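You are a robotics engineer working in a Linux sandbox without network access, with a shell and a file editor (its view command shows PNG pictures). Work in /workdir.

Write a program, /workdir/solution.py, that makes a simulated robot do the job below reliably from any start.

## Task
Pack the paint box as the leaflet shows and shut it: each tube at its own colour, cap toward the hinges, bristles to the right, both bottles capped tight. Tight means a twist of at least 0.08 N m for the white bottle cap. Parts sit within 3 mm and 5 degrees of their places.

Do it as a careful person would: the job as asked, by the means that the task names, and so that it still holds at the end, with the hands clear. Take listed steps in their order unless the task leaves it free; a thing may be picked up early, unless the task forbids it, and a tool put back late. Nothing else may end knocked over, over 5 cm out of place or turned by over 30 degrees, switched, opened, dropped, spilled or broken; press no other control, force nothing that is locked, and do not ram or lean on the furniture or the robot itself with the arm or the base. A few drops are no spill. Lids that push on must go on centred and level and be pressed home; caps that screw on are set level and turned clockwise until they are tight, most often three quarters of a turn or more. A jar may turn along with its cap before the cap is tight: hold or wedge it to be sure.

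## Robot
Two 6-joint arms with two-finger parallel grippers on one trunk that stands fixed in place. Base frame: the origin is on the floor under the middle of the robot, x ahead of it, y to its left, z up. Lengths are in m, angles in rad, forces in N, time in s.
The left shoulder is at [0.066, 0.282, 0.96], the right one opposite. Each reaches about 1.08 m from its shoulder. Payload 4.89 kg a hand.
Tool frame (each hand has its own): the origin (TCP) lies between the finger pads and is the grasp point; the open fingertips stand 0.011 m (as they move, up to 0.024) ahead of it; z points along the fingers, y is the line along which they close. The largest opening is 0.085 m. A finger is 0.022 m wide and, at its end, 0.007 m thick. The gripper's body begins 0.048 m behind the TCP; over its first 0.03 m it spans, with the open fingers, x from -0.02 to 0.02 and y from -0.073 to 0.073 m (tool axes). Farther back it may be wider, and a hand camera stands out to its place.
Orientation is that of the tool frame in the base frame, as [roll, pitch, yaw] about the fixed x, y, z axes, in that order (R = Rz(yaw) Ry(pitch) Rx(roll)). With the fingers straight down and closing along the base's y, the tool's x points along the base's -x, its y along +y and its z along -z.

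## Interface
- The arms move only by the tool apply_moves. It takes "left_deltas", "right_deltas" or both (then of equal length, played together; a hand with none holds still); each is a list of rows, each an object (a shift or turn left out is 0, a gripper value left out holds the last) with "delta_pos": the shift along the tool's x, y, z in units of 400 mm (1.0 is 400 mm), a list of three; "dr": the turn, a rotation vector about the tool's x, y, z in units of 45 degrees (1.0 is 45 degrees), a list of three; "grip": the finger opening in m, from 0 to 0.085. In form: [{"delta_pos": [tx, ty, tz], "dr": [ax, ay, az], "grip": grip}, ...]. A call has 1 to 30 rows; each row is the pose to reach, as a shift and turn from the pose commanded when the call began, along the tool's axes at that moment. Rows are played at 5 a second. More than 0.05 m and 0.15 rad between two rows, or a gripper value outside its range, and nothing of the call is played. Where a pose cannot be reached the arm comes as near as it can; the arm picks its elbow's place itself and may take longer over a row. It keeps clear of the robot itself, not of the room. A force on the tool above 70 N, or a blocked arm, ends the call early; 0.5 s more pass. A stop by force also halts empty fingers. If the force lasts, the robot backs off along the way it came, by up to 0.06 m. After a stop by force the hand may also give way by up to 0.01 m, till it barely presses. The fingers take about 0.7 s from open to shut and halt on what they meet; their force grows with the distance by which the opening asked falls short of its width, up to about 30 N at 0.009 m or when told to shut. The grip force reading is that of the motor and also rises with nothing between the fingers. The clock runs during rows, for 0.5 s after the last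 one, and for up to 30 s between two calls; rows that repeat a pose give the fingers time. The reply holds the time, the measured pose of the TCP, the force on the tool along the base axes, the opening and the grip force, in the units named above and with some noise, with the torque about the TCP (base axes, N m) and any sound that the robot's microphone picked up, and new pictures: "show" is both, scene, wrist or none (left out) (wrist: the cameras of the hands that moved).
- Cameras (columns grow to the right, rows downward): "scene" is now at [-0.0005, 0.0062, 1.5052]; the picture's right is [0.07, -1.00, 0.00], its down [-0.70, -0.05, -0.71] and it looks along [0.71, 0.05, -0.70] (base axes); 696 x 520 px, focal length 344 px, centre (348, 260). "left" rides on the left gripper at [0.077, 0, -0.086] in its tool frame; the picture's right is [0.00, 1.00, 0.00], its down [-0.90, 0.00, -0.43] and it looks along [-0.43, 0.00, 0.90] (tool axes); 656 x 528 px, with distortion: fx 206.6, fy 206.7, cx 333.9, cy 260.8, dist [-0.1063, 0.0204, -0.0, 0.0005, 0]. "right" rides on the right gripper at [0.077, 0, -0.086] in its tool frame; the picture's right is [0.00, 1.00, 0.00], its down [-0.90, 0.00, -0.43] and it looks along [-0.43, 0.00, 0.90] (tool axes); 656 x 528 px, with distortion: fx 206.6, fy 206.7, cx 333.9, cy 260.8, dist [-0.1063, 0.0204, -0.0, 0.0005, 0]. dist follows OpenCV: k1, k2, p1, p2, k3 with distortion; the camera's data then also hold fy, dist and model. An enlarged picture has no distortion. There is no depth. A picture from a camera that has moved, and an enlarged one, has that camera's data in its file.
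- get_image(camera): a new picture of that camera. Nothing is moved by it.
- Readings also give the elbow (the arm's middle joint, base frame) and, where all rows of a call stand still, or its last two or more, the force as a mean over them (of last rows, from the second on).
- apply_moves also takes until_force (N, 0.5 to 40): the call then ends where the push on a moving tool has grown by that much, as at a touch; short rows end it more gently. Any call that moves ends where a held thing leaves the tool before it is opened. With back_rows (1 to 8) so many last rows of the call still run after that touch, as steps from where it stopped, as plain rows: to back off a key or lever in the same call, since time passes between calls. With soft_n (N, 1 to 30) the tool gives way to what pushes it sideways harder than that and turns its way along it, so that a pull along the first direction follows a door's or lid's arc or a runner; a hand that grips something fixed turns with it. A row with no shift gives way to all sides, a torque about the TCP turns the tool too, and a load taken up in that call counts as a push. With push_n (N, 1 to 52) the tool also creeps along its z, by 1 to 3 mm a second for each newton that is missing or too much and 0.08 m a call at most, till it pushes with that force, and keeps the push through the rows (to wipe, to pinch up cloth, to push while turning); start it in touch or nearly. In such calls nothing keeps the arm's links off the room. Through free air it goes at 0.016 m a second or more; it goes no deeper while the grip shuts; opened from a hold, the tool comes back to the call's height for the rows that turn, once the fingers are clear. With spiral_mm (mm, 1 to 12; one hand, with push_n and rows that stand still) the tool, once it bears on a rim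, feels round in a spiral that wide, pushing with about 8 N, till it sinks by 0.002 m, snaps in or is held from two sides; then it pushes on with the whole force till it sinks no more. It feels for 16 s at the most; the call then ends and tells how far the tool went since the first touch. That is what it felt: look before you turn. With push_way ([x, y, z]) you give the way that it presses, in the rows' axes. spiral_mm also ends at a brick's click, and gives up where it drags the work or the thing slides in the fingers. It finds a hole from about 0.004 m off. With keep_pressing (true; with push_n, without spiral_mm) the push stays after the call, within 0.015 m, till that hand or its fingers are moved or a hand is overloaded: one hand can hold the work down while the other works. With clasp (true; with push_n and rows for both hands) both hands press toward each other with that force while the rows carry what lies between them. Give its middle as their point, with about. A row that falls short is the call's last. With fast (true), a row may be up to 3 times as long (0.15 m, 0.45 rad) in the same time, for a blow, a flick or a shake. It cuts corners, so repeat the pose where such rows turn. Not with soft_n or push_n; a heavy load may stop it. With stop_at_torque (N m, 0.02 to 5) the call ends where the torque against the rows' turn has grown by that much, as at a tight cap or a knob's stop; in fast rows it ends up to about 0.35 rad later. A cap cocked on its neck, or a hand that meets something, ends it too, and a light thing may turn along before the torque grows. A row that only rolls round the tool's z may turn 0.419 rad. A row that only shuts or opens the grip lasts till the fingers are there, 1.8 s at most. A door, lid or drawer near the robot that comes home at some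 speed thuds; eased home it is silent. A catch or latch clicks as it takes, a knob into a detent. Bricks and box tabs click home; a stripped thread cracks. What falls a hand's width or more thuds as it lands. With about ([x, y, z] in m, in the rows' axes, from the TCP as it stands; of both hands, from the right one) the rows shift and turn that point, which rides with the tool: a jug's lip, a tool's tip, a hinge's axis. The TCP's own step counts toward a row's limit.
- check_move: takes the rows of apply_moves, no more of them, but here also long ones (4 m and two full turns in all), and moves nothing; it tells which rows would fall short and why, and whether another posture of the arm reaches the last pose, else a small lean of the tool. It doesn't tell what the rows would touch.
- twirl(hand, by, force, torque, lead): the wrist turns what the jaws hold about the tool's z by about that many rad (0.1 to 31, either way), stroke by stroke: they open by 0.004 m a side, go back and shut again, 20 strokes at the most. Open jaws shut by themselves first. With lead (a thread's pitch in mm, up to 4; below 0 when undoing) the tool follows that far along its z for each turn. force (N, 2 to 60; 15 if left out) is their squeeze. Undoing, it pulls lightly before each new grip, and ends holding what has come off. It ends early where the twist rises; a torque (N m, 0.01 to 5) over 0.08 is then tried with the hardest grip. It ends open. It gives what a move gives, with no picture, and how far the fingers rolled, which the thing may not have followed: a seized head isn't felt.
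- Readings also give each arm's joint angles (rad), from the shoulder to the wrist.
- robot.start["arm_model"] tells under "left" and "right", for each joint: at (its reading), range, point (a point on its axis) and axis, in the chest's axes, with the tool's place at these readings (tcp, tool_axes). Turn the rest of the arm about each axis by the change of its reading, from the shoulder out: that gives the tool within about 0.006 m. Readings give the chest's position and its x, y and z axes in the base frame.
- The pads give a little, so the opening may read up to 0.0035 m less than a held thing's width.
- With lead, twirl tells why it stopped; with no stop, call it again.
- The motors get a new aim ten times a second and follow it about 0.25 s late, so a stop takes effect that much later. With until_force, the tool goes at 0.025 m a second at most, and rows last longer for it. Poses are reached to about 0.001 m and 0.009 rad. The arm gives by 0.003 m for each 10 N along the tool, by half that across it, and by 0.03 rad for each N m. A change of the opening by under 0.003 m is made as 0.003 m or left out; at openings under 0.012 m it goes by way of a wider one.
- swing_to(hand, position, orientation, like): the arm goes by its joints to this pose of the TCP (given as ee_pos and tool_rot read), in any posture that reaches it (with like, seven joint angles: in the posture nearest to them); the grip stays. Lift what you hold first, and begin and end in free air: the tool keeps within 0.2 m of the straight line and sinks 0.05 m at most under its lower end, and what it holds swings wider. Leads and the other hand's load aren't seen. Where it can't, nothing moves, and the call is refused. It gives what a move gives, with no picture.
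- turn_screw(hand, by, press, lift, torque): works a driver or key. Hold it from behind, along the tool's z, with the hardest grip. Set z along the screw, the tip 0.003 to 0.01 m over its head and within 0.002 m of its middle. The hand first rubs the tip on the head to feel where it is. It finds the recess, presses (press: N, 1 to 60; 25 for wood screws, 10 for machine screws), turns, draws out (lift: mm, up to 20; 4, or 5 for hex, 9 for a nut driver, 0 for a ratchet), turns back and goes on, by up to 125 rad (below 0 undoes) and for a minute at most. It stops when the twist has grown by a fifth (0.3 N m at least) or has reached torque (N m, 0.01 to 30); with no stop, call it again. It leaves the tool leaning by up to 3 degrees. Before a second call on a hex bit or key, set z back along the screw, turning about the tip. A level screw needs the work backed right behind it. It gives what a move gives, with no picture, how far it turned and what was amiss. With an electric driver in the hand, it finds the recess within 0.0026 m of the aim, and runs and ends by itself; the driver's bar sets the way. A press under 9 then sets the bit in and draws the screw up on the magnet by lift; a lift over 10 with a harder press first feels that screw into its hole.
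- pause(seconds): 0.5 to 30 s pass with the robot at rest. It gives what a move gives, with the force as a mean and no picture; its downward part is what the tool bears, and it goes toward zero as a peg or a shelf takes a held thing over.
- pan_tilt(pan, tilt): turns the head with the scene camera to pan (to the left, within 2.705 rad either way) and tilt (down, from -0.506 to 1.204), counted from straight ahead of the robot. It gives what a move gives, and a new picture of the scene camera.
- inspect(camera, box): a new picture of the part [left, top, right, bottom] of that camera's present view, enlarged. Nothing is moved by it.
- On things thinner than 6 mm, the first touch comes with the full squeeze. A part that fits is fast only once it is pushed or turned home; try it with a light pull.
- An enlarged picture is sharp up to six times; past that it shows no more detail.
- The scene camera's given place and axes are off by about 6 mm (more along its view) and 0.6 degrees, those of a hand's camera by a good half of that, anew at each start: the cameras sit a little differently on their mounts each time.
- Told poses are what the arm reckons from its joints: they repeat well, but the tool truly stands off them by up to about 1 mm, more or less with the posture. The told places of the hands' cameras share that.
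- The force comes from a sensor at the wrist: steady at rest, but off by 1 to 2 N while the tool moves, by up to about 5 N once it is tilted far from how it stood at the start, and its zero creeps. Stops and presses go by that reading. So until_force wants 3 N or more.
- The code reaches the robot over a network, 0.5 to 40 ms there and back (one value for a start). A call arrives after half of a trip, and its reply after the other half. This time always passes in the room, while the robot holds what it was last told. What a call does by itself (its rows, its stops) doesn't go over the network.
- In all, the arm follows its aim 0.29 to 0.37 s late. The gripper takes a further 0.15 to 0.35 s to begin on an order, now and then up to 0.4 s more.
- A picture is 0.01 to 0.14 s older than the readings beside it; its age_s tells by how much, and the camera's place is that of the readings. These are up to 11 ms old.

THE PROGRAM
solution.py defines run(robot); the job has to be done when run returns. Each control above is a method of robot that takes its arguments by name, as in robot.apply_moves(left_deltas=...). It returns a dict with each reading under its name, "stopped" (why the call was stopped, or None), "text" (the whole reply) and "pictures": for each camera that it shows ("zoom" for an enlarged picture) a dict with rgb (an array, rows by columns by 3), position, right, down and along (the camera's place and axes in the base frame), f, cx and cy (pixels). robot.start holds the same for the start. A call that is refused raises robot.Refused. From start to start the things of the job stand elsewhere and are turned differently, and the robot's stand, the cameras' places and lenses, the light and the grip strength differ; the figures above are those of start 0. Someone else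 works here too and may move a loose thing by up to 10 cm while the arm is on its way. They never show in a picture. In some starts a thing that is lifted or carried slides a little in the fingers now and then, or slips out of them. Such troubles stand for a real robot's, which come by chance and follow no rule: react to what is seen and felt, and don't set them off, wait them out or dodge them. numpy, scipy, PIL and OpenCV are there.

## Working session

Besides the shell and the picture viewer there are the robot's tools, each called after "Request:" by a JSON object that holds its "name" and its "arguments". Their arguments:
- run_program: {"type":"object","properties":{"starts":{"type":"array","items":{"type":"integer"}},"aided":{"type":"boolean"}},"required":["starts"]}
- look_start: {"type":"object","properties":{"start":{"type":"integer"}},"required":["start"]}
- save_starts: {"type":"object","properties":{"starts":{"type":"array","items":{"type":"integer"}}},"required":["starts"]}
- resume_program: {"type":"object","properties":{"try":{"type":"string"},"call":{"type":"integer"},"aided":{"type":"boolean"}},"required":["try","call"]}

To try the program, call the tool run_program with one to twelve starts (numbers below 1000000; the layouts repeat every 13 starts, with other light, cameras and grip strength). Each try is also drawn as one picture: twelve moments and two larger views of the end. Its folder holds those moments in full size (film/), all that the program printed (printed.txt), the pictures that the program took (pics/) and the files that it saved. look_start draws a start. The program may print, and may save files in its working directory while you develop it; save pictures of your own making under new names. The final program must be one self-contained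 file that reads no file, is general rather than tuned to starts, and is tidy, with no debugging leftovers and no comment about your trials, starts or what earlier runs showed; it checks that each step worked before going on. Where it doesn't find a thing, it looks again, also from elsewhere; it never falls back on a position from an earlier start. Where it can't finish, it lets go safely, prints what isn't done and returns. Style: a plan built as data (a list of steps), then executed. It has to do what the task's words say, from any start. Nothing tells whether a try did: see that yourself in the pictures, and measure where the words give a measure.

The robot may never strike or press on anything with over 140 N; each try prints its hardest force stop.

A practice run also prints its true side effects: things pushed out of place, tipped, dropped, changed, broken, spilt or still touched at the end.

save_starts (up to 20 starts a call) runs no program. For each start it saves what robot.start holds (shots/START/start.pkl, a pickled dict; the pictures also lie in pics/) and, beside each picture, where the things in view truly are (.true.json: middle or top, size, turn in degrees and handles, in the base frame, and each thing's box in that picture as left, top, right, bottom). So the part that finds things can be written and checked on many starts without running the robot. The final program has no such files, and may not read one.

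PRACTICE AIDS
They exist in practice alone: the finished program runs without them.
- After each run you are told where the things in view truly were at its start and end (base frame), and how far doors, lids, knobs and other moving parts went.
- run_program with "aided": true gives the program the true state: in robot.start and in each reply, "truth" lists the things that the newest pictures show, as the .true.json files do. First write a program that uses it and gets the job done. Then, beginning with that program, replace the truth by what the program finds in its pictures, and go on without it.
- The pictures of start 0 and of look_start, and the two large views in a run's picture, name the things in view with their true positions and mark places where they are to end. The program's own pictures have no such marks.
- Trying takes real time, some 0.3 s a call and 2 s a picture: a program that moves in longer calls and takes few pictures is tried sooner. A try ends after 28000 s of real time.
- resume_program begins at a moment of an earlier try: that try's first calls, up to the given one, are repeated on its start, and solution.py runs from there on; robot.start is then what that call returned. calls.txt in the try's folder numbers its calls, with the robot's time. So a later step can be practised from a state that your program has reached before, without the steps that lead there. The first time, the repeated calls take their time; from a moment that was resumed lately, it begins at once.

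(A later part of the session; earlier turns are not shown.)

```bash
cd /workdir && cat src/60_plan.py src/70_skills.py
```

```text
# ---------------------------------------------------------------------------------- choosing grips and ways

HOVER = 0.045
REGRASP = 6.0
PARKING = {'left': tool_pose((0.50, 0.30, 1.06), -35 * DEG, (-14 * DEG, -20 * DEG)),
           'right': tool_pose((0.48, -0.38, 1.06), 50 * DEG, (19 * DEG, -16 * DEG))}


class Station:
    """A pose at which a part is taken up, put down, or passed from hand to hand in the air."""

    def __init__(self, T, cost=0.0, final=False, airborne=False, most_lean=62 * DEG):
        self.pose, self.cost, self.final, self.airborne, self.most_lean = T, cost, final, airborne, most_lean


class Hold:
    """An arm that has a part by a grip at a station, with the opening at which its fingers come and go."""

    def __init__(self, arm, grip, station, tool, opening, cost):
        self.arm, self.grip, self.station, self.tool, self.opening, self.cost = arm, grip, station, tool, opening, cost
        self.part_pose = tool @ inv(grip.pose)

    def backed(self, distance=HOVER):
        """The tool drawn back from the part, as nearly upward as its fingers allow."""
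        y = self.tool[:3, 1]
        away = -self.tool[:3, 2] if self.station.airborne else unit(UP - y * y[2])
        return shift(*away * distance) @ self.tool


def links_line(arm, tool):
    joints = arm.linkage.solve(tool)[2]
    return np.vstack([np.linspace(a, b, count) for a, b, count in zip(joints, joints[1:], (14, 5, 2, 5, 2))])


def links_room(arm, tool, things, other_tool):
    """The room round the forearm and wrist, to the bench, the box and the other arm."""
    line = links_line(arm, tool)
    apart = np.linalg.norm(line[:, None] - links_line(arm.other, other_tool), axis=2).min()
    return min([apart - 0.07] + [shape.clearance(apply(inv(T), line), 0.08) for shape, T in things[:3]]) - 0.05


def hand_room(tool, opening, things, limit=0.02):
    return room(hand_shape(round(opening / MM * 2) / 2), tool, things, limit)


class Route:
    """The search for the cheapest chain of holds that brings a part to one of its goals."""

    def __init__(self, scene, arms, part, goals=()):
        self.scene, self.arms, self.part, self.goals = scene, arms, part, list(goals)
        self.things, self.grips = scene.things(part), list(part.kind.grips)
        self.holder = next((arm for arm in arms if arm.held is part), None)
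        if self.holder:
            self.grips.append(Grip(inv(self.holder.in_hand), self.holder.held_width, 0.0))
        self.rough, self.hold = functools.lru_cache(None)(self.rough), functools.lru_cache(None)(self.hold)

    def rough(self, station):
        """All tool poses for a station, by twin and grip, and what they cost each arm by reach and lean alone."""
        tools = station.pose @ np.array(self.part.kind.twins)[:, None] @ np.array([grip.pose for grip in self.grips])
        lean = np.arccos(np.clip(-tools[..., 2, 2], -1, 1))
        cost = (lean / (40 * DEG)) ** 2 + 0.3 * (1 + tools[..., 0, 0]) + [grip.cost for grip in self.grips]
        spare = np.array([np.min([arm.spare(T) for T in (tools, shift(z=HOVER) @ tools)], axis=0)
                          for arm in self.arms])
        cost = cost + np.maximum(0, 1.2 - spare / 0.04) ** 2
        return tools, np.where((spare > 0.008) & (lean < station.most_lean), cost, np.inf)

    def hold(self, station, arm, grip, taking):
        """The best hold at a station that keeps clear of everything, or None."""
        tools, costs = self.rough(station)
        width = self.grips[grip].width
        for twin in np.argsort(costs[arm, :, grip])[:np.isfinite(costs[arm, :, grip]).sum()]:
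            tool = tools[twin, grip]
            if links_room(self.arms[arm], tool, self.things, PARKING[self.arms[arm].other.name]) < 0.004:
                continue
            for play, cost in ((12 * MM, 0.0), (7 * MM, 0.4), (4 * MM, 1.0)) if taking else ((6 * MM, 0.0), (2.5 * MM, 0.2)):
                opening = min(width + play, OPEN)
                left = hand_room(tool, opening, self.things, 3 * MM)
                cost += costs[arm, twin, grip] + max(0, 1 - left / (2.5 * MM))
                hold = Hold(self.arms[arm], self.grips[grip], station, tool, opening, cost)
                if left > 0.3 * MM and hand_room(hold.backed(), opening, self.things, 3 * MM) > 1 * MM:
                    return hold
        return None

    def free_spots(self, avoid=()):
        """Level places with room round them, for each way that the part can lie and face."""
        kind, bench = self.part.kind, self.scene.bench
        spots = [(x, y, 0 if abs(y) < 0.16 else TABLE_TOP - MAT_TOP) for x in np.arange(-0.36, 0.4, 0.06)
                 for y in (-0.215, -0.125, -0.06, 0.02)]
        others = self.things[1:] + [(FIXTURES, bench)] + list(avoid)
        middle = (self.part.pose[:3, 3] + self.goals[0].pose[:3, 3]) / 2 if self.goals else self.part.pose[:3, 3]
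        wish = np.r_[0.68, middle[1]]
        spots.sort(key=lambda spot: np.linalg.norm(apply(bench, spot)[:2] - wish) + 0.03 * (spot[2] < 0))
        for resting, fold in kind.lies:
            rolls, size = 4.0 * (kind.round and fold == 1), np.ptp(apply(resting, kind.shape.corners), axis=0)
            if size[:2].min() < 0.4 * size[2]:
                continue
            for yaw in np.arange(0, 360 / fold, 45) if fold else [0]:
                poses = (bench @ shift(*spot) @ turn('z', yaw * DEG) @ resting for spot in spots)
                free = (T for T in poses if self.level_under(T) and room(kind.shape, T, others, 0.024) > 0.022)
                yield from (Station(T, REGRASP + rolls + 0.1 * rank) for rank, T in enumerate(itertools.islice(free, 0, 5, 2)))

    def level_under(self, T):
        """Whether the part lies wholly on the mat or wholly on the table."""
        corners, scene = apply(T, self.part.shape.corners), self.scene
        if corners[:, 2].min() > MAT_TOP - 4 * MM:
            return scene.within(scene.bench, corners, (0.42, 0.152)).all()
        return scene.within(scene.bench, corners, (0.58, 0.25)).all() and not scene.within(scene.bench, corners, (0.432, 0.162)).any()

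    def drag(self):
        """A way to draw the part with shut fingertips to where it has more room: an arm, its pose and the shift."""
        part, scene, middle = self.part, self.scene, self.part.pose[:3, 3]
        others = self.things[1:] + [(FIXTURES, scene.bench), (BACKDROP, scene.bench)]
        if part.corners()[:, 2].min() < MAT_TOP - 4 * MM:
            others.append((MAT.shape, scene.bench))
        top = np.r_[middle[:2], part.corners()[:, 2].max()]
        now, steps = room(part.shape, part.pose, others), []
        for step in np.vstack([ring(2, 0, length, sides=12) for length in (0.03, 0.06, 0.09)]):
            rooms = [room(part.shape, shift(*step * share) @ part.pose, others) for share in (0.1, 0.3, 0.6, 1)]
            if min(rooms) > min(now - 0.5 * MM, 2 * MM) and self.level_under(shift(*step) @ part.pose):
                steps.append((rooms[-1] - 0.15 * np.linalg.norm(step) - 0.4 * max(0.0, middle[0] + step[0] - 0.9), step))
        leans = [np.zeros(2)] + [lean[:2] for size in (20, 40, 55) for lean in ring(2, 0, size * DEG, sides=8)]
        for (_, step), lean in itertools.product(sorted(steps, key=lambda pair: -pair[0])[:6], leans):
            for arm, yaw in itertools.product(self.arms, (0, 45, -45, 90, -90)):
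                tool = tool_pose((0, 0, 0), yaw * DEG, lean) @ shift(z=-tip_ahead(0))
                tool = shift(*top - UP * apply(tool, hand_shape(0).corners)[:, 2].min()) @ tool
                if all(arm.spare(T) > 0.012 and links_room(arm, T, self.things, PARKING[arm.other.name]) > 0.004
                       and hand_room(T, 0, self.things, 3 * MM) > 1.5 * MM for T in (tool, shift(*step) @ tool, shift(z=HOVER) @ tool)):
                    return arm, tool, step
        return None

    def passing_places(self):
        between = self.scene.bench @ shift(0, -0.19, 0.21)
        for (resting, _), yaw, tilt in itertools.product(self.part.kind.lies, range(0, 360, 90), (-45, 45)):
            T = between @ turn('y', tilt * DEG) @ turn('z', yaw * DEG) @ pose(axes=resting[:3, :3])
            yield Station(T, 1.5 * REGRASP, airborne=True)

    def apart(self, giving, taking):
        """Whether two hands can have the part at once."""
        return (giving.arm is not taking.arm and links_room(giving.arm, giving.tool, [], taking.tool) > 0.01
                and all(hand_room(giving.tool, giving.opening, [(hand_shape(round(taking.opening / MM)), T)]) > 0.01
                        for T in (taking.tool, taking.backed())))

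    def search(self, stations):
        """A* over holds. Clearances are worked out only for the links that come to the front of the queue."""
        to_goal = np.min([self.rough(goal)[1].min(1) + goal.cost for goal in self.goals], axis=0)
        rest = np.minimum(to_goal, REGRASP + 1)
        queue, order, done = [], itertools.count(), set()

        def offer(spent, guess, chain, link):
            heapq.heappush(queue, (spent + guess, next(order), spent, chain, link))

        def take(spent, chain, station):
            costs = self.rough(station)[1].min(1)[:, :len(self.part.kind.grips)]
            for arm, grip in np.argwhere(np.isfinite(costs)).tolist():
                offer(spent, costs[arm, grip] + rest[arm, grip], chain, (station, arm, grip, True))

        def bring(spent, chain, arm, grip):
            for station in stations:
                cost = self.rough(station)[1][arm, :, grip].min() + station.cost
                if np.isfinite(cost):
                    offer(spent, cost + (not station.final), chain, (station, arm, grip, False))

        if self.holder:
            bring(0.0, [], self.arms.index(self.holder), len(self.grips) - 1)
        else:
            take(0.0, [], Station(self.part.pose))
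        while queue and self.hold.cache_info().misses < 2500:
            _, _, spent, chain, link = heapq.heappop(queue)
            station, arm, grip, taking = link
            key = (arm, grip) if taking else (station, arm, grip) if station.airborne else station
            hold = None if key in done else self.hold(*link)
            if hold is None:
                continue
            if not chain or chain[-1] is not hold:
                if taking and station.airborne and not self.apart(chain[-1], hold):
                    continue
                spent += hold.cost + station.cost * (not taking)
                offer(spent, rest[arm, grip] if taking else not station.final, chain + [hold], link)
            elif station.final:
                return chain
            else:
                done.add(key)
                bring(spent, chain, arm, grip) if taking else take(spent, chain, station)
        return None

    def to_free_spot(self):
        self.goals = [Station(shift(z=drop) @ spot.pose, spot.cost + 500 * drop, final=True)
                      for spot in self.free_spots() for drop in (0, 4 * MM, 12 * MM)]
        return self.search(self.goals) if self.goals else None

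    def holds(self):
        """The chain of holds, straight to a goal if that can be done, else by way of other stations."""
        return self.goals and (self.search(self.goals) or self.search([*self.goals, *self.free_spots(), *self.passing_places()]))


def clear_way(arm, goal, things, opening):
    """Poses that lead the hand and its load round everything to a goal."""
    def left(T):
        load = room(arm.held.shape, T @ arm.in_hand, things) if arm.held else 1.0
        return min(load, hand_room(T, opening, things), links_room(arm, T, things, arm.other.aim) + 0.008)

    def stood_off(T, height, back):
        toward = unit(arm.linkage.base[:2] - T[:2, 3])
        return shift(*toward * back, max(0.0, height - T[2, 3])) @ T

    start = arm.aim
    wanted = min(0.012, left(start) - 1 * MM, left(goal) - 1 * MM)
    top = max(start[2, 3], goal[2, 3])
    ways = [[]] + [[stood_off(start, height, a), stood_off(goal, height, b)] for height in (top, 0.87, 0.93, 1.0, 1.07)
                   if height >= top for a, b in itertools.product((0.0, 0.08, 0.2), repeat=2)]
    ways.sort(key=lambda way: np.linalg.norm(np.diff([T[:3, 3] for T in (start, *way, goal)], axis=0), axis=1).sum())
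    for way in ways:
        poses = arm.path(*way, goal, step=0.02, swing=0.15)
        if arm.spare(np.array(poses)).min() > min(0.004, arm.spare(start) - 1 * MM) and all(left(T) > wanted for T in poses):
            return [*way, goal]
    raise Trouble(f'no clear way for the {arm.name} arm')


# ---------------------------------------------------------------------------------- looking

# Rounds of places from which the left and the right hand look over the table: x, y, z and lean in degrees.
LOOKOUTS = [(((0.82, 0.33, 1.06, 10), (0.78, 0.10, 1.06, 10)), ((0.78, -0.12, 1.06, 10), (0.82, -0.38, 1.06, 10))),
            (((0.62, 0.33, 1.03, 0), (0.58, 0.08, 1.03, 0)), ((0.58, -0.10, 1.03, 0), (0.62, -0.38, 1.03, 0))),
            (((0.93, 0.38, 1.06, 15), (0.90, 0.12, 1.08, 15)), ((0.90, -0.14, 1.08, 15), (0.93, -0.42, 1.06, 15)))]


class Watcher:
    """The robot at the bench: it moves its hands about and keeps track of where things are."""

    def __init__(self, robot):
        self.rig, self.scene = Rig(robot), Scene()

    def way(self, arm, goal, opening=None):
        if self.scene.bench is None:
            return [shift(z=max(0.0, goal[2, 3] - arm.aim[2, 3])) @ arm.aim, goal]
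        return clear_way(arm, goal, self.scene.things(arm.held) + [arm.other.hand()], max(arm.width, opening or 0))

    def go(self, arm, goal, opening=None):
        arm.move(*self.way(arm, goal, opening), grip=opening)
        if arm.held:
            arm.held.pose = arm.pose @ arm.in_hand

    def park(self, arm):
        if max(gap(arm.aim, PARKING[arm.name])) > 0.02:
            self.go(arm, PARKING[arm.name], None if arm.held else arm.width)
        if not arm.held and arm.width < OPEN - 5 * MM:
            arm.jaws(OPEN)

    def travel(self, arm, goal, opening=None):
        """Bring a hand to a pose by a clear way, after getting the other one out of the way if it is empty."""
        if not arm.other.held:
            self.park(arm.other)
        self.go(arm, goal, opening)

    def reachable(self, arm, poses, opening):
        """Those of the poses at which a hand has room, with the other one parked."""
        things = self.scene.things() if self.scene.bench is not None else []
        return [T for T in poses if arm.spare(T) > 0.006 and hand_room(T, opening, things) > 0.008
                and links_room(arm, T, things, PARKING[arm.other.name]) > 0.006]

    def overview(self, arm, lookouts):
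        """Pictures of this arm's half of the table."""
        views = []
        places = [tool_pose((x, y, z), lean=(0, -lean * DEG)) for x, y, z, lean in lookouts[self.rig.arms.index(arm)]]
        for T in self.reachable(arm, places, OPEN):
            self.travel(arm, T, OPEN)
            x, y = T[:2, 3]
            views.append(arm.look(np.array([(x - 0.22, y - 0.25, MAT_TOP), (x - 0.22, y + 0.25, MAT_TOP), (x + 0.32, y, MAT_TOP)])))
        return views

    def survey(self):
        """Find the bench, the box and the parts, and how each camera sits on its hand."""
        scene, sights = self.scene, []
        for arm in self.rig.arms:
            views = self.overview(arm, LOOKOUTS[0])
            pads = arm.look(apply(arm.pose, pad_shape(round(arm.width / MM, 1)).corners), 0.006)
            pads.screens = []
            sights.append((arm, views, pads))
        everything = [view for _, views, _ in sights for view in views]
        scene.find_box(everything)
        for arm, views, pads in sights:
            arm.mount = calibrate(views, pads, scene.box)
        scene.find_bench(everything)
        if not scene.refit_box(everything):
            raise Trouble('the box is not clearly seen')
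        scene.refit_lid(everything)
        if abs(heading(inv(scene.bench) @ scene.box)) > 90 * DEG:
            everything += [view for arm in self.rig.arms[::-1] for view in self.overview(arm, LOOKOUTS[1])]
        scene.find_parts(everything)

    def look_round(self, lookouts=LOOKOUTS[0]):
        """Look over the whole table again for the box and for the parts that are missing."""
        for arm in self.rig.arms:
            if arm.held:
                self.park(arm)
        views = [view for arm in self.rig.arms if not arm.held for view in self.overview(arm, lookouts)]
        if not self.scene.refit_box(views):
            self.scene.find_box(views)
        self.scene.find_parts(views)

    def look_about(self, place):
        """Pictures of a piece of the table from up to three sides."""
        arm = max(self.rig.arms, key=lambda arm: arm.spare(tool_pose((*place[:2], 0.9))))
        foot, views = np.r_[np.clip(place[0], 0.6, 1.05), place[1], MAT_TOP], []
        for yaw in (-55, 0, 55):
            poses = [pose(foot) @ turn('z', yaw * DEG) @ tool_pose((-back, 0, height), lean=(0, -back * 2))
                     for height in (0.15, 0.2, 0.29) for back in (0, 0.05, 0.12)]
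            for T in self.reachable(arm, poses, OPEN)[:1]:
                self.travel(arm, T, OPEN)
                views.append(arm.look(foot + ring(2, 0, 0.15, sides=8)))
        return views

    def look_for(self, part):
        """Seek a part close round where it was last, and then all over the table, each time from elsewhere."""
        if part.last_seen is not None and part.searches % 3 == 0:
            views = self.look_about(part.last_seen[:3, 3])
            if views:
                self.scene.refit_box(views)
                self.scene.find_near(views, part, part.last_seen[:3, 3])
        if part.pose is None:
            self.scene.mirages += [(part.kind, part.last_seen)] * (part.last_seen is not None)
            self.look_round(LOOKOUTS[part.searches % 3])
        part.searches += 1

    def sight(self, arm, part, hover, opening):
        """Look at a part from beside a hover pose and from that pose; it is lost unless it is about where it was."""
        views = []
        aside = [shift(z=up) @ hover @ shift(y=side) for up, far in ((0.02, 0.06), (0.05, 0.06), (0.06, 0.02), (0, 0.03))
                 for side in sorted((far, -far), key=lambda side: gap(arm.aim, hover @ shift(y=side))[0])]
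        for T in self.reachable(arm, aside, opening)[:1] + [hover]:
            self.travel(arm, T, opening)
            views.append(arm.look(part.corners(), 0.012))
        if self.scene.in_box(part.pose):
            self.scene.refit_box(views)
        mark, T = self.scene.settled(views, part, part.pose)
        if mark < SEEN:
            part.lose()
            raise Trouble(f'the {part.name} is not where it was')
        part.pose, part.searches = T, 0

    def side_view(self, arm, target):
        """The other hand's picture of a load over its target, with that camera's place set right by the box."""
        scene = self.scene
        view = arm.other.look(np.vstack([arm.held.corners(), apply(scene.box, BOX.shape.corners)]))
        seen = fit([view.among(scene.case()[1:] + scene.loose())], BOX.shape, scene.box, FLAT, 5 * MM)
        view.camera = shift(*(target - seen @ inv(scene.box) @ target)[:3, 3]) @ view.camera
        return view

    def check_load(self, arm, views):
        """Find from pictures how a part now sits in the fingers."""
        part, pads = arm.held, arm.pose @ shift(z=tip_ahead(arm.width) - 4 * MM)
        views = self.scene.clear_views(views, part)

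        def best_of(spans, doubt):
            T = likeliest(views, part.shape, part.pose, pads, spans)
            T = likeliest(views, part.shape, T, pads, np.divide(spans, 6))
            T = fit(views, part.shape, T, doubt, 1.5 * MM, pads[:3, :3])
            return support(views, part.shape, T), T

        kept, slid = best_of([2 * MM, 0, 0, 0, 0, 0], GRIPPED), best_of([9 * MM, 0, 9 * MM, 0, 18 * DEG, 0], SLID)
        if max(kept[0], slid[0]) < 1.25 * SEEN:
            slid = max(slid, best_of([20 * MM, 0, 14 * MM, 0, 60 * DEG, 0], SLID), key=lambda pair: pair[0])
        mark, T = kept if kept[0] > 0.88 * slid[0] else slid
        if mark < SEEN:
            raise Trouble(f'the {part.name} is not seen in the fingers')
        part.pose, arm.in_hand = T, inv(arm.pose) @ T
```

```bash
cd /workdir && cat src/72_handling.py src/75_closing.py src/80_plan.py
```

```text
# ---------------------------------------------------------------------------------- taking and putting

WIGGLE = [(x * size * MM, y * size * MM) for size in (1.4, 2.8) for x, y in ((0, 1), (0, -1), (1, 0), (-1, 0))]


class Seat:
    """A part's place in the box (in mm), how deep it is let in there, and the offsets at which it may be let go."""

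    def __init__(self, place, depth, resting=LEVEL, releases=((0, 0, 0.3),), askew=4 * DEG):
        self.pose, self.depth, self.askew = shift(*np.array(place) * MM) @ resting, depth * MM, askew
        self.releases = np.array(releases) * MM

    def stations(self, box):
        return [Station(box @ shift(*offset) @ self.pose, np.abs(offset) @ (1000, 1000, 400), final=True)
                for offset in self.releases]

    def takes(self, box, kind, T):
        """Whether a thing at this pose sits in the seat."""
        seated = box @ self.pose
        if kind.round:
            askew = np.arccos(np.clip(seated[:3, 2] @ T[:3, 2], -1, 1))
        else:
            askew = min(gap(seated @ twin, T)[1] for twin in kind.twins)
        return gap(seated, T)[0] < 2.4 * MM and askew < self.askew


class Handler(Watcher):
    """The robot at the bench, as it moves parts."""

    def grasp(self, part, hold):
        """Feel down round a part and close the fingers on it."""
        arm = hold.arm
        arm.steer(hold.backed(0.028), 0.7 * MM)
        if arm.feel(hold.tool, 5) > 2 * MM:
            arm.move(hold.backed())
            raise Trouble(f'the fingers met something on their way to the {part.name}')
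        arm.jaws(hold.grip.width - part.kind.squeeze)
        if not -3 * MM < arm.width - hold.grip.width < 2.5 * MM:
            self.release(hold)
            raise Trouble(f'the fingers did not close on the {part.name}')
        arm.held, arm.held_width, arm.mishaps = part, arm.width, 0
        arm.in_hand = hold.grip.centred(inv(arm.pose) @ part.pose)
        # The bar's narrow and broad sides look alike, but the fingers tell them apart.
        if part.kind is BAR and (abs(arm.in_hand[1, 1]) > abs(arm.in_hand[1, 2])) != (arm.width < 13 * MM):
            arm.in_hand = arm.in_hand @ ROLLED

    def release(self, hold):
        arm = hold.arm
        arm.jaws(hold.opening)
        arm.held, hold.tool = None, arm.aim
        arm.move(hold.backed())

    def take(self, part, hold):
        """Close a hand on a part, unless a close look shows that it needs another grip; tells whether it did."""
        thought = part.pose
        self.sight(hold.arm, part, hold.backed(), hold.opening)
        seen = min((part.pose @ twin for twin in part.kind.twins), key=lambda T: gap(T, thought)[1])
        off, askew = gap(thought, seen)
        part.pose, hold.tool = seen, seen @ inv(thought) @ hold.tool
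        if off > 8 * MM or askew > 8 * DEG or hand_room(hold.tool, hold.opening, self.scene.things(part)) < -0.3 * MM:
            return False
        self.grasp(part, hold)
        return True

    def hand_over(self, part, giving, taking):
        self.travel(giving.arm, giving.tool)
        if self.take(part, taking):
            self.release(giving)
            self.park(giving.arm)
        giving.arm.in_hand = inv(giving.arm.pose) @ part.pose

    def set_down(self, part, hold):
        arm = hold.arm
        self.travel(arm, shift(z=HOVER) @ hold.tool)
        arm.feel(shift(z=-2 * MM) @ hold.tool, step=0.002)
        part.pose = self.scene.squared(part.kind, hold.part_pose)
        self.release(hold)

    def line_up(self, part, hold, height):
        """Look at the load and the box, and bring the load over its place; tells whether it sat as was thought."""
        arm, scene = hold.arm, self.scene
        seated, part.pose = inv(scene.box) @ hold.part_pose, arm.pose @ arm.in_hand
        view = arm.look(np.vstack([part.corners(), part.corners(hold.part_pose)]), 0.012)
        if not scene.refit_box([view]):
            self.look_round()
            return False
        hold.part_pose, part.pose = scene.box @ seated, arm.pose @ arm.in_hand
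        self.check_load(arm, [view, self.side_view(arm, hold.part_pose)])
        tool = hold.part_pose @ inv(arm.in_hand)
        off, askew = gap(tool, hold.tool)
        if off > 3 * MM or askew > 3 * DEG:
            return False
        hold.tool = tool
        arm.steer(shift(z=height) @ tool, 0.25 * MM if arm.aim[2, 3] < tool[2, 3] + height + 3 * MM else 1)
        return True

    def work_in(self, hold):
        """Press a load lightly on the rim that has stopped it, and shift it about; tells whether it sank in."""
        arm = hold.arm
        for offset in WIGGLE:
            aside, height = self.scene.box[:3, :2] @ offset, arm.pose[2, 3]
            arm.press(shift(*aside) @ hold.tool, 5)
            if arm.pose[2, 3] < height - 1.2 * MM:
                tool = shift(*aside * 0.5) @ hold.tool
                arm.move(shift(z=max(0.0, arm.pose[2, 3] - tool[2, 3])) @ tool)
                if arm.pose[2, 3] < tool[2, 3] + 1 * MM or arm.feel(tool, 6, 0.0015) < 2 * MM:
                    return True
        return False

    def insert(self, part, hold, seat):
        """Let a part into its place, let go of it and see how it sits."""
        arm, scene, entry = hold.arm, self.scene, seat.depth + 3 * MM
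        self.travel(arm, shift(z=HOVER) @ hold.tool)
        if not (self.line_up(part, hold, entry) and self.line_up(part, hold, entry)):
            return
        if arm.feel(hold.tool, step=0.0015) > 2 * MM and not self.work_in(hold):
            arm.move(shift(z=HOVER) @ hold.tool)
            raise Trouble(f'the {part.name} did not go in')
        self.release(hold)
        part.pose = scene.box @ seat.pose
        view = arm.look(part.corners(), 0.015)
        scene.refit_box([view])
        views = scene.clear_views([view], part)
        part.pose = scene.nearby(views, part, part.pose, RESTING)
        if scene.grade(views, part, part.pose) < SEEN or not seat.takes(scene.box, part.kind, part.pose):
            self.sight(arm, part, hold.backed(), hold.opening)

    def drag(self, part, arm, tool, step):
        """Set the shut fingertips lightly on a part and draw it along."""
        thought = part.pose
        self.sight(arm, part, shift(z=HOVER) @ tool, 0)
        if gap(thought, part.pose)[0] < 5 * MM:
            arm.move(shift(z=0.012) @ tool)
            arm.feel(shift(z=-0.015) @ tool, 3, 0.002)
            arm.press(shift(*step) @ tool, 3)
            arm.move(shift(z=HOVER) @ arm.aim)
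            part.pose = shift(*step) @ part.pose
            part.lose()

    def advance(self, part, goals, seat=None):
        """Make the next move that brings a part nearer to one of its goals."""
        if self.holder(part) and self.holder(part).mishaps > 1:
            return self.give_up(part)
        route = Route(self.scene, self.rig.arms, part, goals)
        holds = route.holds()
        if not holds:
            drag = part.searches and not self.holder(part) and route.drag()
            if drag:
                return self.drag(part, *drag)
            self.give_up(part)
            raise Trouble(f'there is no way to move the {part.name}')
        hold = holds[0]
        if hold.arm.held is not part:
            if self.take(part, hold):
                hold.arm.move(shift(z=HOVER) @ hold.arm.aim)
        elif hold.station.airborne:
            self.hand_over(part, *holds[:2])
        elif hold.station.final and seat:
            self.insert(part, hold, seat)
        else:
            self.set_down(part, hold)

    def give_up(self, part):
        """Put a part down wherever there is room, if a hand has it, and forget where it is."""
        for arm in self.rig.arms:
            if arm.held is part:
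                route = Route(self.scene, [arm], part)
                holds = route.to_free_spot()
                if holds:
                    self.set_down(part, holds[0])
        if not self.holder(part):
            part.lose()

    def holder(self, part):
        return next((arm for arm in self.rig.arms if arm.held is part), None)

    def recover(self, trouble):
        """After a mishap, find out what the hands still hold, and lift those that are close to things."""
        print(trouble)
        self.rig.call('pause', seconds=1)
        for arm in self.rig.arms:
            arm.mishaps += 1
            if arm.held and arm.width < arm.held_width - 2.2 * MM:
                part, arm.held = arm.held, None
                if not self.holder(part):
                    part.pose = arm.pose @ arm.in_hand
                    part.lose()
            if self.scene.bench is not None and hand_room(arm.pose, arm.width, self.scene.things(arm.held)) < 0.008:
                arm.play(arm.path(shift(z=HOVER) @ arm.aim))

    def persist(self, done, attempt, tries, failure):
        """Make attempts until something is done, recovering from each mishap."""
        for _ in range(tries):
            if done():
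                return
            try:
                attempt()
            except Trouble as trouble:
                self.recover(trouble)
        if not done():
            raise Trouble(failure)

    def is_seated(self, part, seat):
        return part.pose is not None and not self.holder(part) and seat.takes(self.scene.box, part.kind, part.pose)

    def pack(self, part, seat):
        def attempt():
            if part.pose is None:
                self.look_for(part)
            else:
                self.advance(part, seat.stations(self.scene.box), seat)

        self.persist(lambda: self.is_seated(part, seat), attempt, 24, f'the {part.name} is not in its place')


# ---------------------------------------------------------------------------------- the box, the caps and the lid

BOX_GRIP = tool_pose((0.130, SOCKET_ROW * MM, 0.0105), 90 * DEG)
BOX_PIVOT, BOX_HOME, BOX_BACKS = -0.03, 0.015, (0.072, 0.06, 0.05)
CAP_GRIP = tool_pose((0, 0, tip_ahead(0.025) - 4.5 * MM), 90 * DEG)
CAP_LOOSE, CAP_TIGHT, CAP_TORQUE = 57, 52, 0.14


def lag_of_box(arm, block_width, way):
    """How the box lags behind the hand that turns it one way, told by how far it has prised the fingers apart."""
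    angles, pivot = np.arange(25) * DEG, shift(*BOX_GRIP[:3, 3])
    twist = np.interp(arm.width, (block_width + 0.022 * np.sin(angles)) / np.cos(angles), angles)
    return pivot @ turn('z', -way * twist) @ inv(pivot)


class Packer(Handler):
    """The robot at the bench, with all that the job asks of it."""

    def find_everything(self):
        self.persist(lambda: any(part.pose is not None for part in self.scene.parts), self.survey, 3, 'the things are not in sight')

    def carrier(self, boxes):
        """An arm and its grip that can slide the box through these poses, or None."""
        scene, boxes = self.scene, np.array([self.scene.box, *boxes])
        for lean, arm, way in itertools.product(sorted(range(-12, 13, 2), key=abs), self.rig.arms, (0, np.pi)):
            grip = BOX_GRIP @ turn('y', lean * DEG) @ shift(z=-tip_ahead(0.06)) @ turn('z', way)
            spare, rolls, _ = arm.linkage.solve(boxes @ grip)
            if spare.min() > 0.008 and np.abs(np.diff(rolls)).max() < 1 and all(
                    links_room(arm, box @ grip, [(BENCH, scene.bench)] + scene.case(box), PARKING[arm.other.name]) > 0 for box in boxes):
                return arm, grip
        return None

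    def slide_box(self, boxes):
        """Take the box by the block of its sockets and slide it through these poses."""
        scene = self.scene
        if not self.carrier(boxes):
            raise Trouble('there is no way to slide the box')
        arm, grip = self.carrier(boxes)
        self.travel(arm, shift(z=HOVER) @ scene.box @ grip, 0.068)
        if not scene.refit_box([arm.look(apply(scene.box, [(0.06, -0.1, 0.04), (0.16, 0.05, 0.04), (0.16, -0.1, 0)]))]):
            return self.look_round()
        arm.steer(shift(z=0.035) @ scene.box @ grip, 0.7 * MM)
        if arm.feel(scene.box @ grip) > 2 * MM:
            raise Trouble('the fingers met something on their way to the box')
        arm.jaws(0.0)
        scene.move_box(levelled(scene.box, MAT_TOP))
        block_width, way = arm.width, np.sign(heading(inv(boxes[0]) @ boxes[:2][-1]))
        for box in boxes + boxes[-1:]:
            stopped = arm.play(arm.path(box @ inv(scene.box) @ arm.aim, step=0.008, swing=0.06))
            scene.move_box(levelled(arm.pose @ inv(grip) @ lag_of_box(arm, block_width, way), MAT_TOP))
            if stopped or gap(arm.aim, scene.box @ grip)[1] > 28 * DEG:
                break
        arm.play(arm.path(scene.box @ grip, swing=0.06))
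        arm.jaws(0.068)
        arm.move(shift(z=HOVER) @ arm.aim)
        if not scene.refit_box(self.look_about(scene.box[:3, 3])):
            self.look_round()

    def box_at(self, y, angle=0.0):
        """The box's pose on the middle line of the mat, turned by an angle from how it stands."""
        return pose(apply(self.scene.bench, (0, y, 0))) @ turn('z', heading(self.scene.box) + angle)

    def turn_box(self):
        """Clear one thing out of the box's way, or if nothing is in it, slide the box up to a quarter of the way round."""
        scene, ways = self.scene, []
        for part in scene.parts:
            if part.pose is None and part.searches < 3:
                return self.look_for(part)
        angle = heading(inv(scene.box) @ scene.bench)
        for sweep in (angle, angle - np.sign(angle) * 2 * np.pi):
            boxes = [self.box_at(np.interp(abs(sweep - part), (15 * DEG, 50 * DEG), (BOX_HOME, BOX_PIVOT)), part)
                     for part in np.linspace(0, sweep, 2 + int(abs(sweep) / (6 * DEG)))]
            stage = boxes[:len(boxes) // 2 + 1] if abs(sweep) > 120 * DEG else boxes
            if abs(sweep) < 215 * DEG and self.carrier(stage):
                swept = [thing for box in boxes for thing in scene.case(box)]
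                blockers = [part for part in scene.parts if self.holder(part) or part.pose is not None
                            and not scene.in_box(part.pose) and room(part.shape, part.pose, swept) < 5 * MM]
                ways.append((sorted(blockers, key=lambda part: not self.holder(part)), swept, stage))
        if not ways:
            raise Trouble('there is no way to turn the box')
        blockers, swept, stage = min(ways, key=lambda way: len(way[0]))
        if not blockers:
            return self.slide_box(stage)
        spots = Route(scene, self.rig.arms, blockers[0]).free_spots(swept)
        goals = [Station(spot.pose, spot.cost, final=True) for spot in spots]
        backs = [self.box_at(y) for y in BOX_BACKS if y > (inv(scene.bench) @ scene.box)[1, 3] + 0.012 and self.carrier([self.box_at(y)])]
        if backs and not Route(scene, self.rig.arms, blockers[0], goals).holds():
            self.slide_box(backs[:1])
        else:
            self.advance(blockers[0], goals)

    def face_box(self):
        def facing():
            return abs(heading(inv(self.scene.bench) @ self.scene.box)) < 25 * DEG

        self.persist(facing, self.turn_box, 24, 'the box does not face the robot')

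    def tighten(self, cap, seat):
        """Turn a cap that sits on its bottle until the twist is there; tells whether it went down and is tight."""
        scene = self.scene
        arm = max(self.rig.arms, key=lambda arm: arm.spare(scene.box @ seat.pose @ CAP_GRIP))
        self.travel(arm, shift(z=HOVER) @ scene.box @ seat.pose @ CAP_GRIP, 0.035)
        scene.refit_box([arm.look(cap.corners(), 0.03)])
        tool = levelled(scene.box @ seat.pose, cap.pose[2, 3]) @ CAP_GRIP
        arm.steer(shift(z=0.014) @ tool)
        if arm.feel(tool, step=0.003) > 2 * MM:
            raise Trouble('the fingers met something on their way to the cap')
        reply = arm.twirl(by=14, torque=CAP_TORQUE, lead=2.5)
        cap.pose = levelled(cap.pose, min(cap.pose[2, 3], arm.pose[2, 3] - CAP_GRIP[2, 3]))
        arm.jaws(0.035)
        arm.move(shift(z=HOVER) @ arm.aim)
        self.sight(arm, cap, shift(z=HOVER) @ tool, 0.035)
        return 'rose to the torque' in reply['text']

    def screw_on(self, cap, x):
        loose, tight = Seat((x, SOCKET_ROW, CAP_LOOSE), 6, askew=10 * DEG), Seat((x, SOCKET_ROW, CAP_TIGHT), 0)
        halfway, twists = Seat((x, SOCKET_ROW, (CAP_LOOSE + CAP_TIGHT) / 2), 0, askew=10 * DEG), [False]

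        def attempt():
            if not any(self.is_seated(cap, seat) for seat in (halfway, tight)):
                self.pack(cap, loose)
            twists.append(self.tighten(cap, loose))

        self.persist(lambda: twists[-1] and self.is_seated(cap, tight), attempt, 4, 'the cap is not tight')

    def at_tab(self, angle):
        """The tool's pose when its fingertips pinch the sides of the lid's tab, with the lid so far open."""
        box = self.scene.box
        pivot = apply(box @ hinged(angle), (0, -0.2165, 0.01425))
        return tool_pose(pivot, heading(box) + np.pi / 2, box[:2, 0] * 45 * DEG) @ shift(z=4 * MM - tip_ahead(0.04))

    def look_at_lid(self, arm):
        self.travel(arm, self.at_tab(self.scene.lid) @ shift(z=-0.06), 0.06)
        lid = self.scene.box @ hinged(self.scene.lid)
        self.scene.refit_lid([arm.look(apply(lid, [(-0.08, -0.22, 0.03), (0.08, -0.22, -0.03), (0, -0.1, 0)]))])

    def lower_lid(self):
        """Lead the lid down by its tab."""
        scene = self.scene
        arc = np.array([self.at_tab(angle) for angle in np.linspace(scene.lid, 0, 10)])
        arm = max(self.rig.arms, key=lambda arm: arm.spare(arc).min())
        self.look_at_lid(arm)
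        arm.steer(self.at_tab(scene.lid) @ shift(z=-0.02), 0.7 * MM)
        arm.feel(self.at_tab(scene.lid), 5)
        arm.jaws(0.034)
        if arm.width > 0.037:
            steps = np.r_[np.arange(scene.lid, 6 * DEG, -2.5 * DEG), np.arange(min(scene.lid, 6 * DEG), 0, -0.5 * DEG)]
            arm.play([self.at_tab(angle) for angle in steps[steps > 2 * DEG]])
            arm.play([self.at_tab(angle) for angle in steps[steps <= 2 * DEG]] + [self.at_tab(0)], until_force=6)
            scene.lid = min(steps, key=lambda angle: gap(self.at_tab(angle), arm.pose)[0], default=0.0)
        arm.jaws(0.06)
        arm.move(arm.aim @ shift(z=-0.06))
        self.look_at_lid(arm)

    def shut_lid(self):
        self.persist(lambda: self.scene.lid < 1.2 * DEG, self.lower_lid, 3, 'the lid is not shut')

    def stand_back(self):
        """Put down what the hands hold and take them clear of the bench."""
        for arm in self.rig.arms:
            self.persist(lambda: not arm.held, lambda: self.give_up(arm.held), 3, f'the {arm.name} hand is not empty')
        for arm in self.rig.arms:
            self.persist(lambda: gap(arm.aim, PARKING[arm.name])[0] < 0.02, lambda: self.park(arm), 3, f'the {arm.name} hand is not clear')


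# ---------------------------------------------------------------------------------- the job

def plan(scene):
    """The leaflet's steps, each as its words, the skill that does it and that skill's arguments."""
    tube_releases = [(x, 0, z) for x in (0, -1, 1) for z in (2.6, 3.5, 5)]
    return [
        ('find the box and the parts', Packer.find_everything),
        ('turn the box to face the robot', Packer.face_box),
        *[(f'lay the {tube.name} in its slot', Packer.pack, tube, Seat((x, 46.3, 12.3), 6, RESTING_TUBE, tube_releases))
          for tube, x in zip(scene.tubes.values(), SLOTS)],
        ('lay the keeper bar over the tubes', Packer.pack, scene.bar, Seat((0, BAR_NOTCH, 29.3), 15.7)),
        ('slide the divider in', Packer.pack, scene.divider, Seat((DIVIDER_GROOVE, SOCKET_ROW, 21), 32)),
        ('stand the dipper in its socket', Packer.pack, scene.dipper, Seat((SOCKETS[0], SOCKET_ROW, 21), 12)),
        *[('stand a bottle in its socket', Packer.pack, bottle, Seat((x, SOCKET_ROW, 31), 12))
          for bottle, x in zip(scene.bottles, SOCKETS[1:])],
        *[('screw a cap on tight', Packer.screw_on, cap, x) for cap, x in zip(scene.caps, SOCKETS[1:])],
        *[('lay a brush in the racks', Packer.pack, brush, Seat((-74, y, 30.3), 8, releases=((0, 0, 0.5), (0, 0, 3))))
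          for brush, y in zip(scene.brushes, NOTCHES)],
        ('shut the lid', Packer.shut_lid),
    ]


def run(robot):
    packer = Packer(robot)
    steps = plan(packer.scene)
    try:
        while steps:
            _, skill, *arguments = steps[0]
            skill(packer, *arguments)
            steps.pop(0)
    except Trouble as trouble:
        print(f'Stopped, as {trouble}. Not done:', '; '.join(words for words, *_ in steps))
    try:
        packer.stand_back()
    except Trouble as trouble:
        print(f'Could not stand back, as {trouble}.')
```

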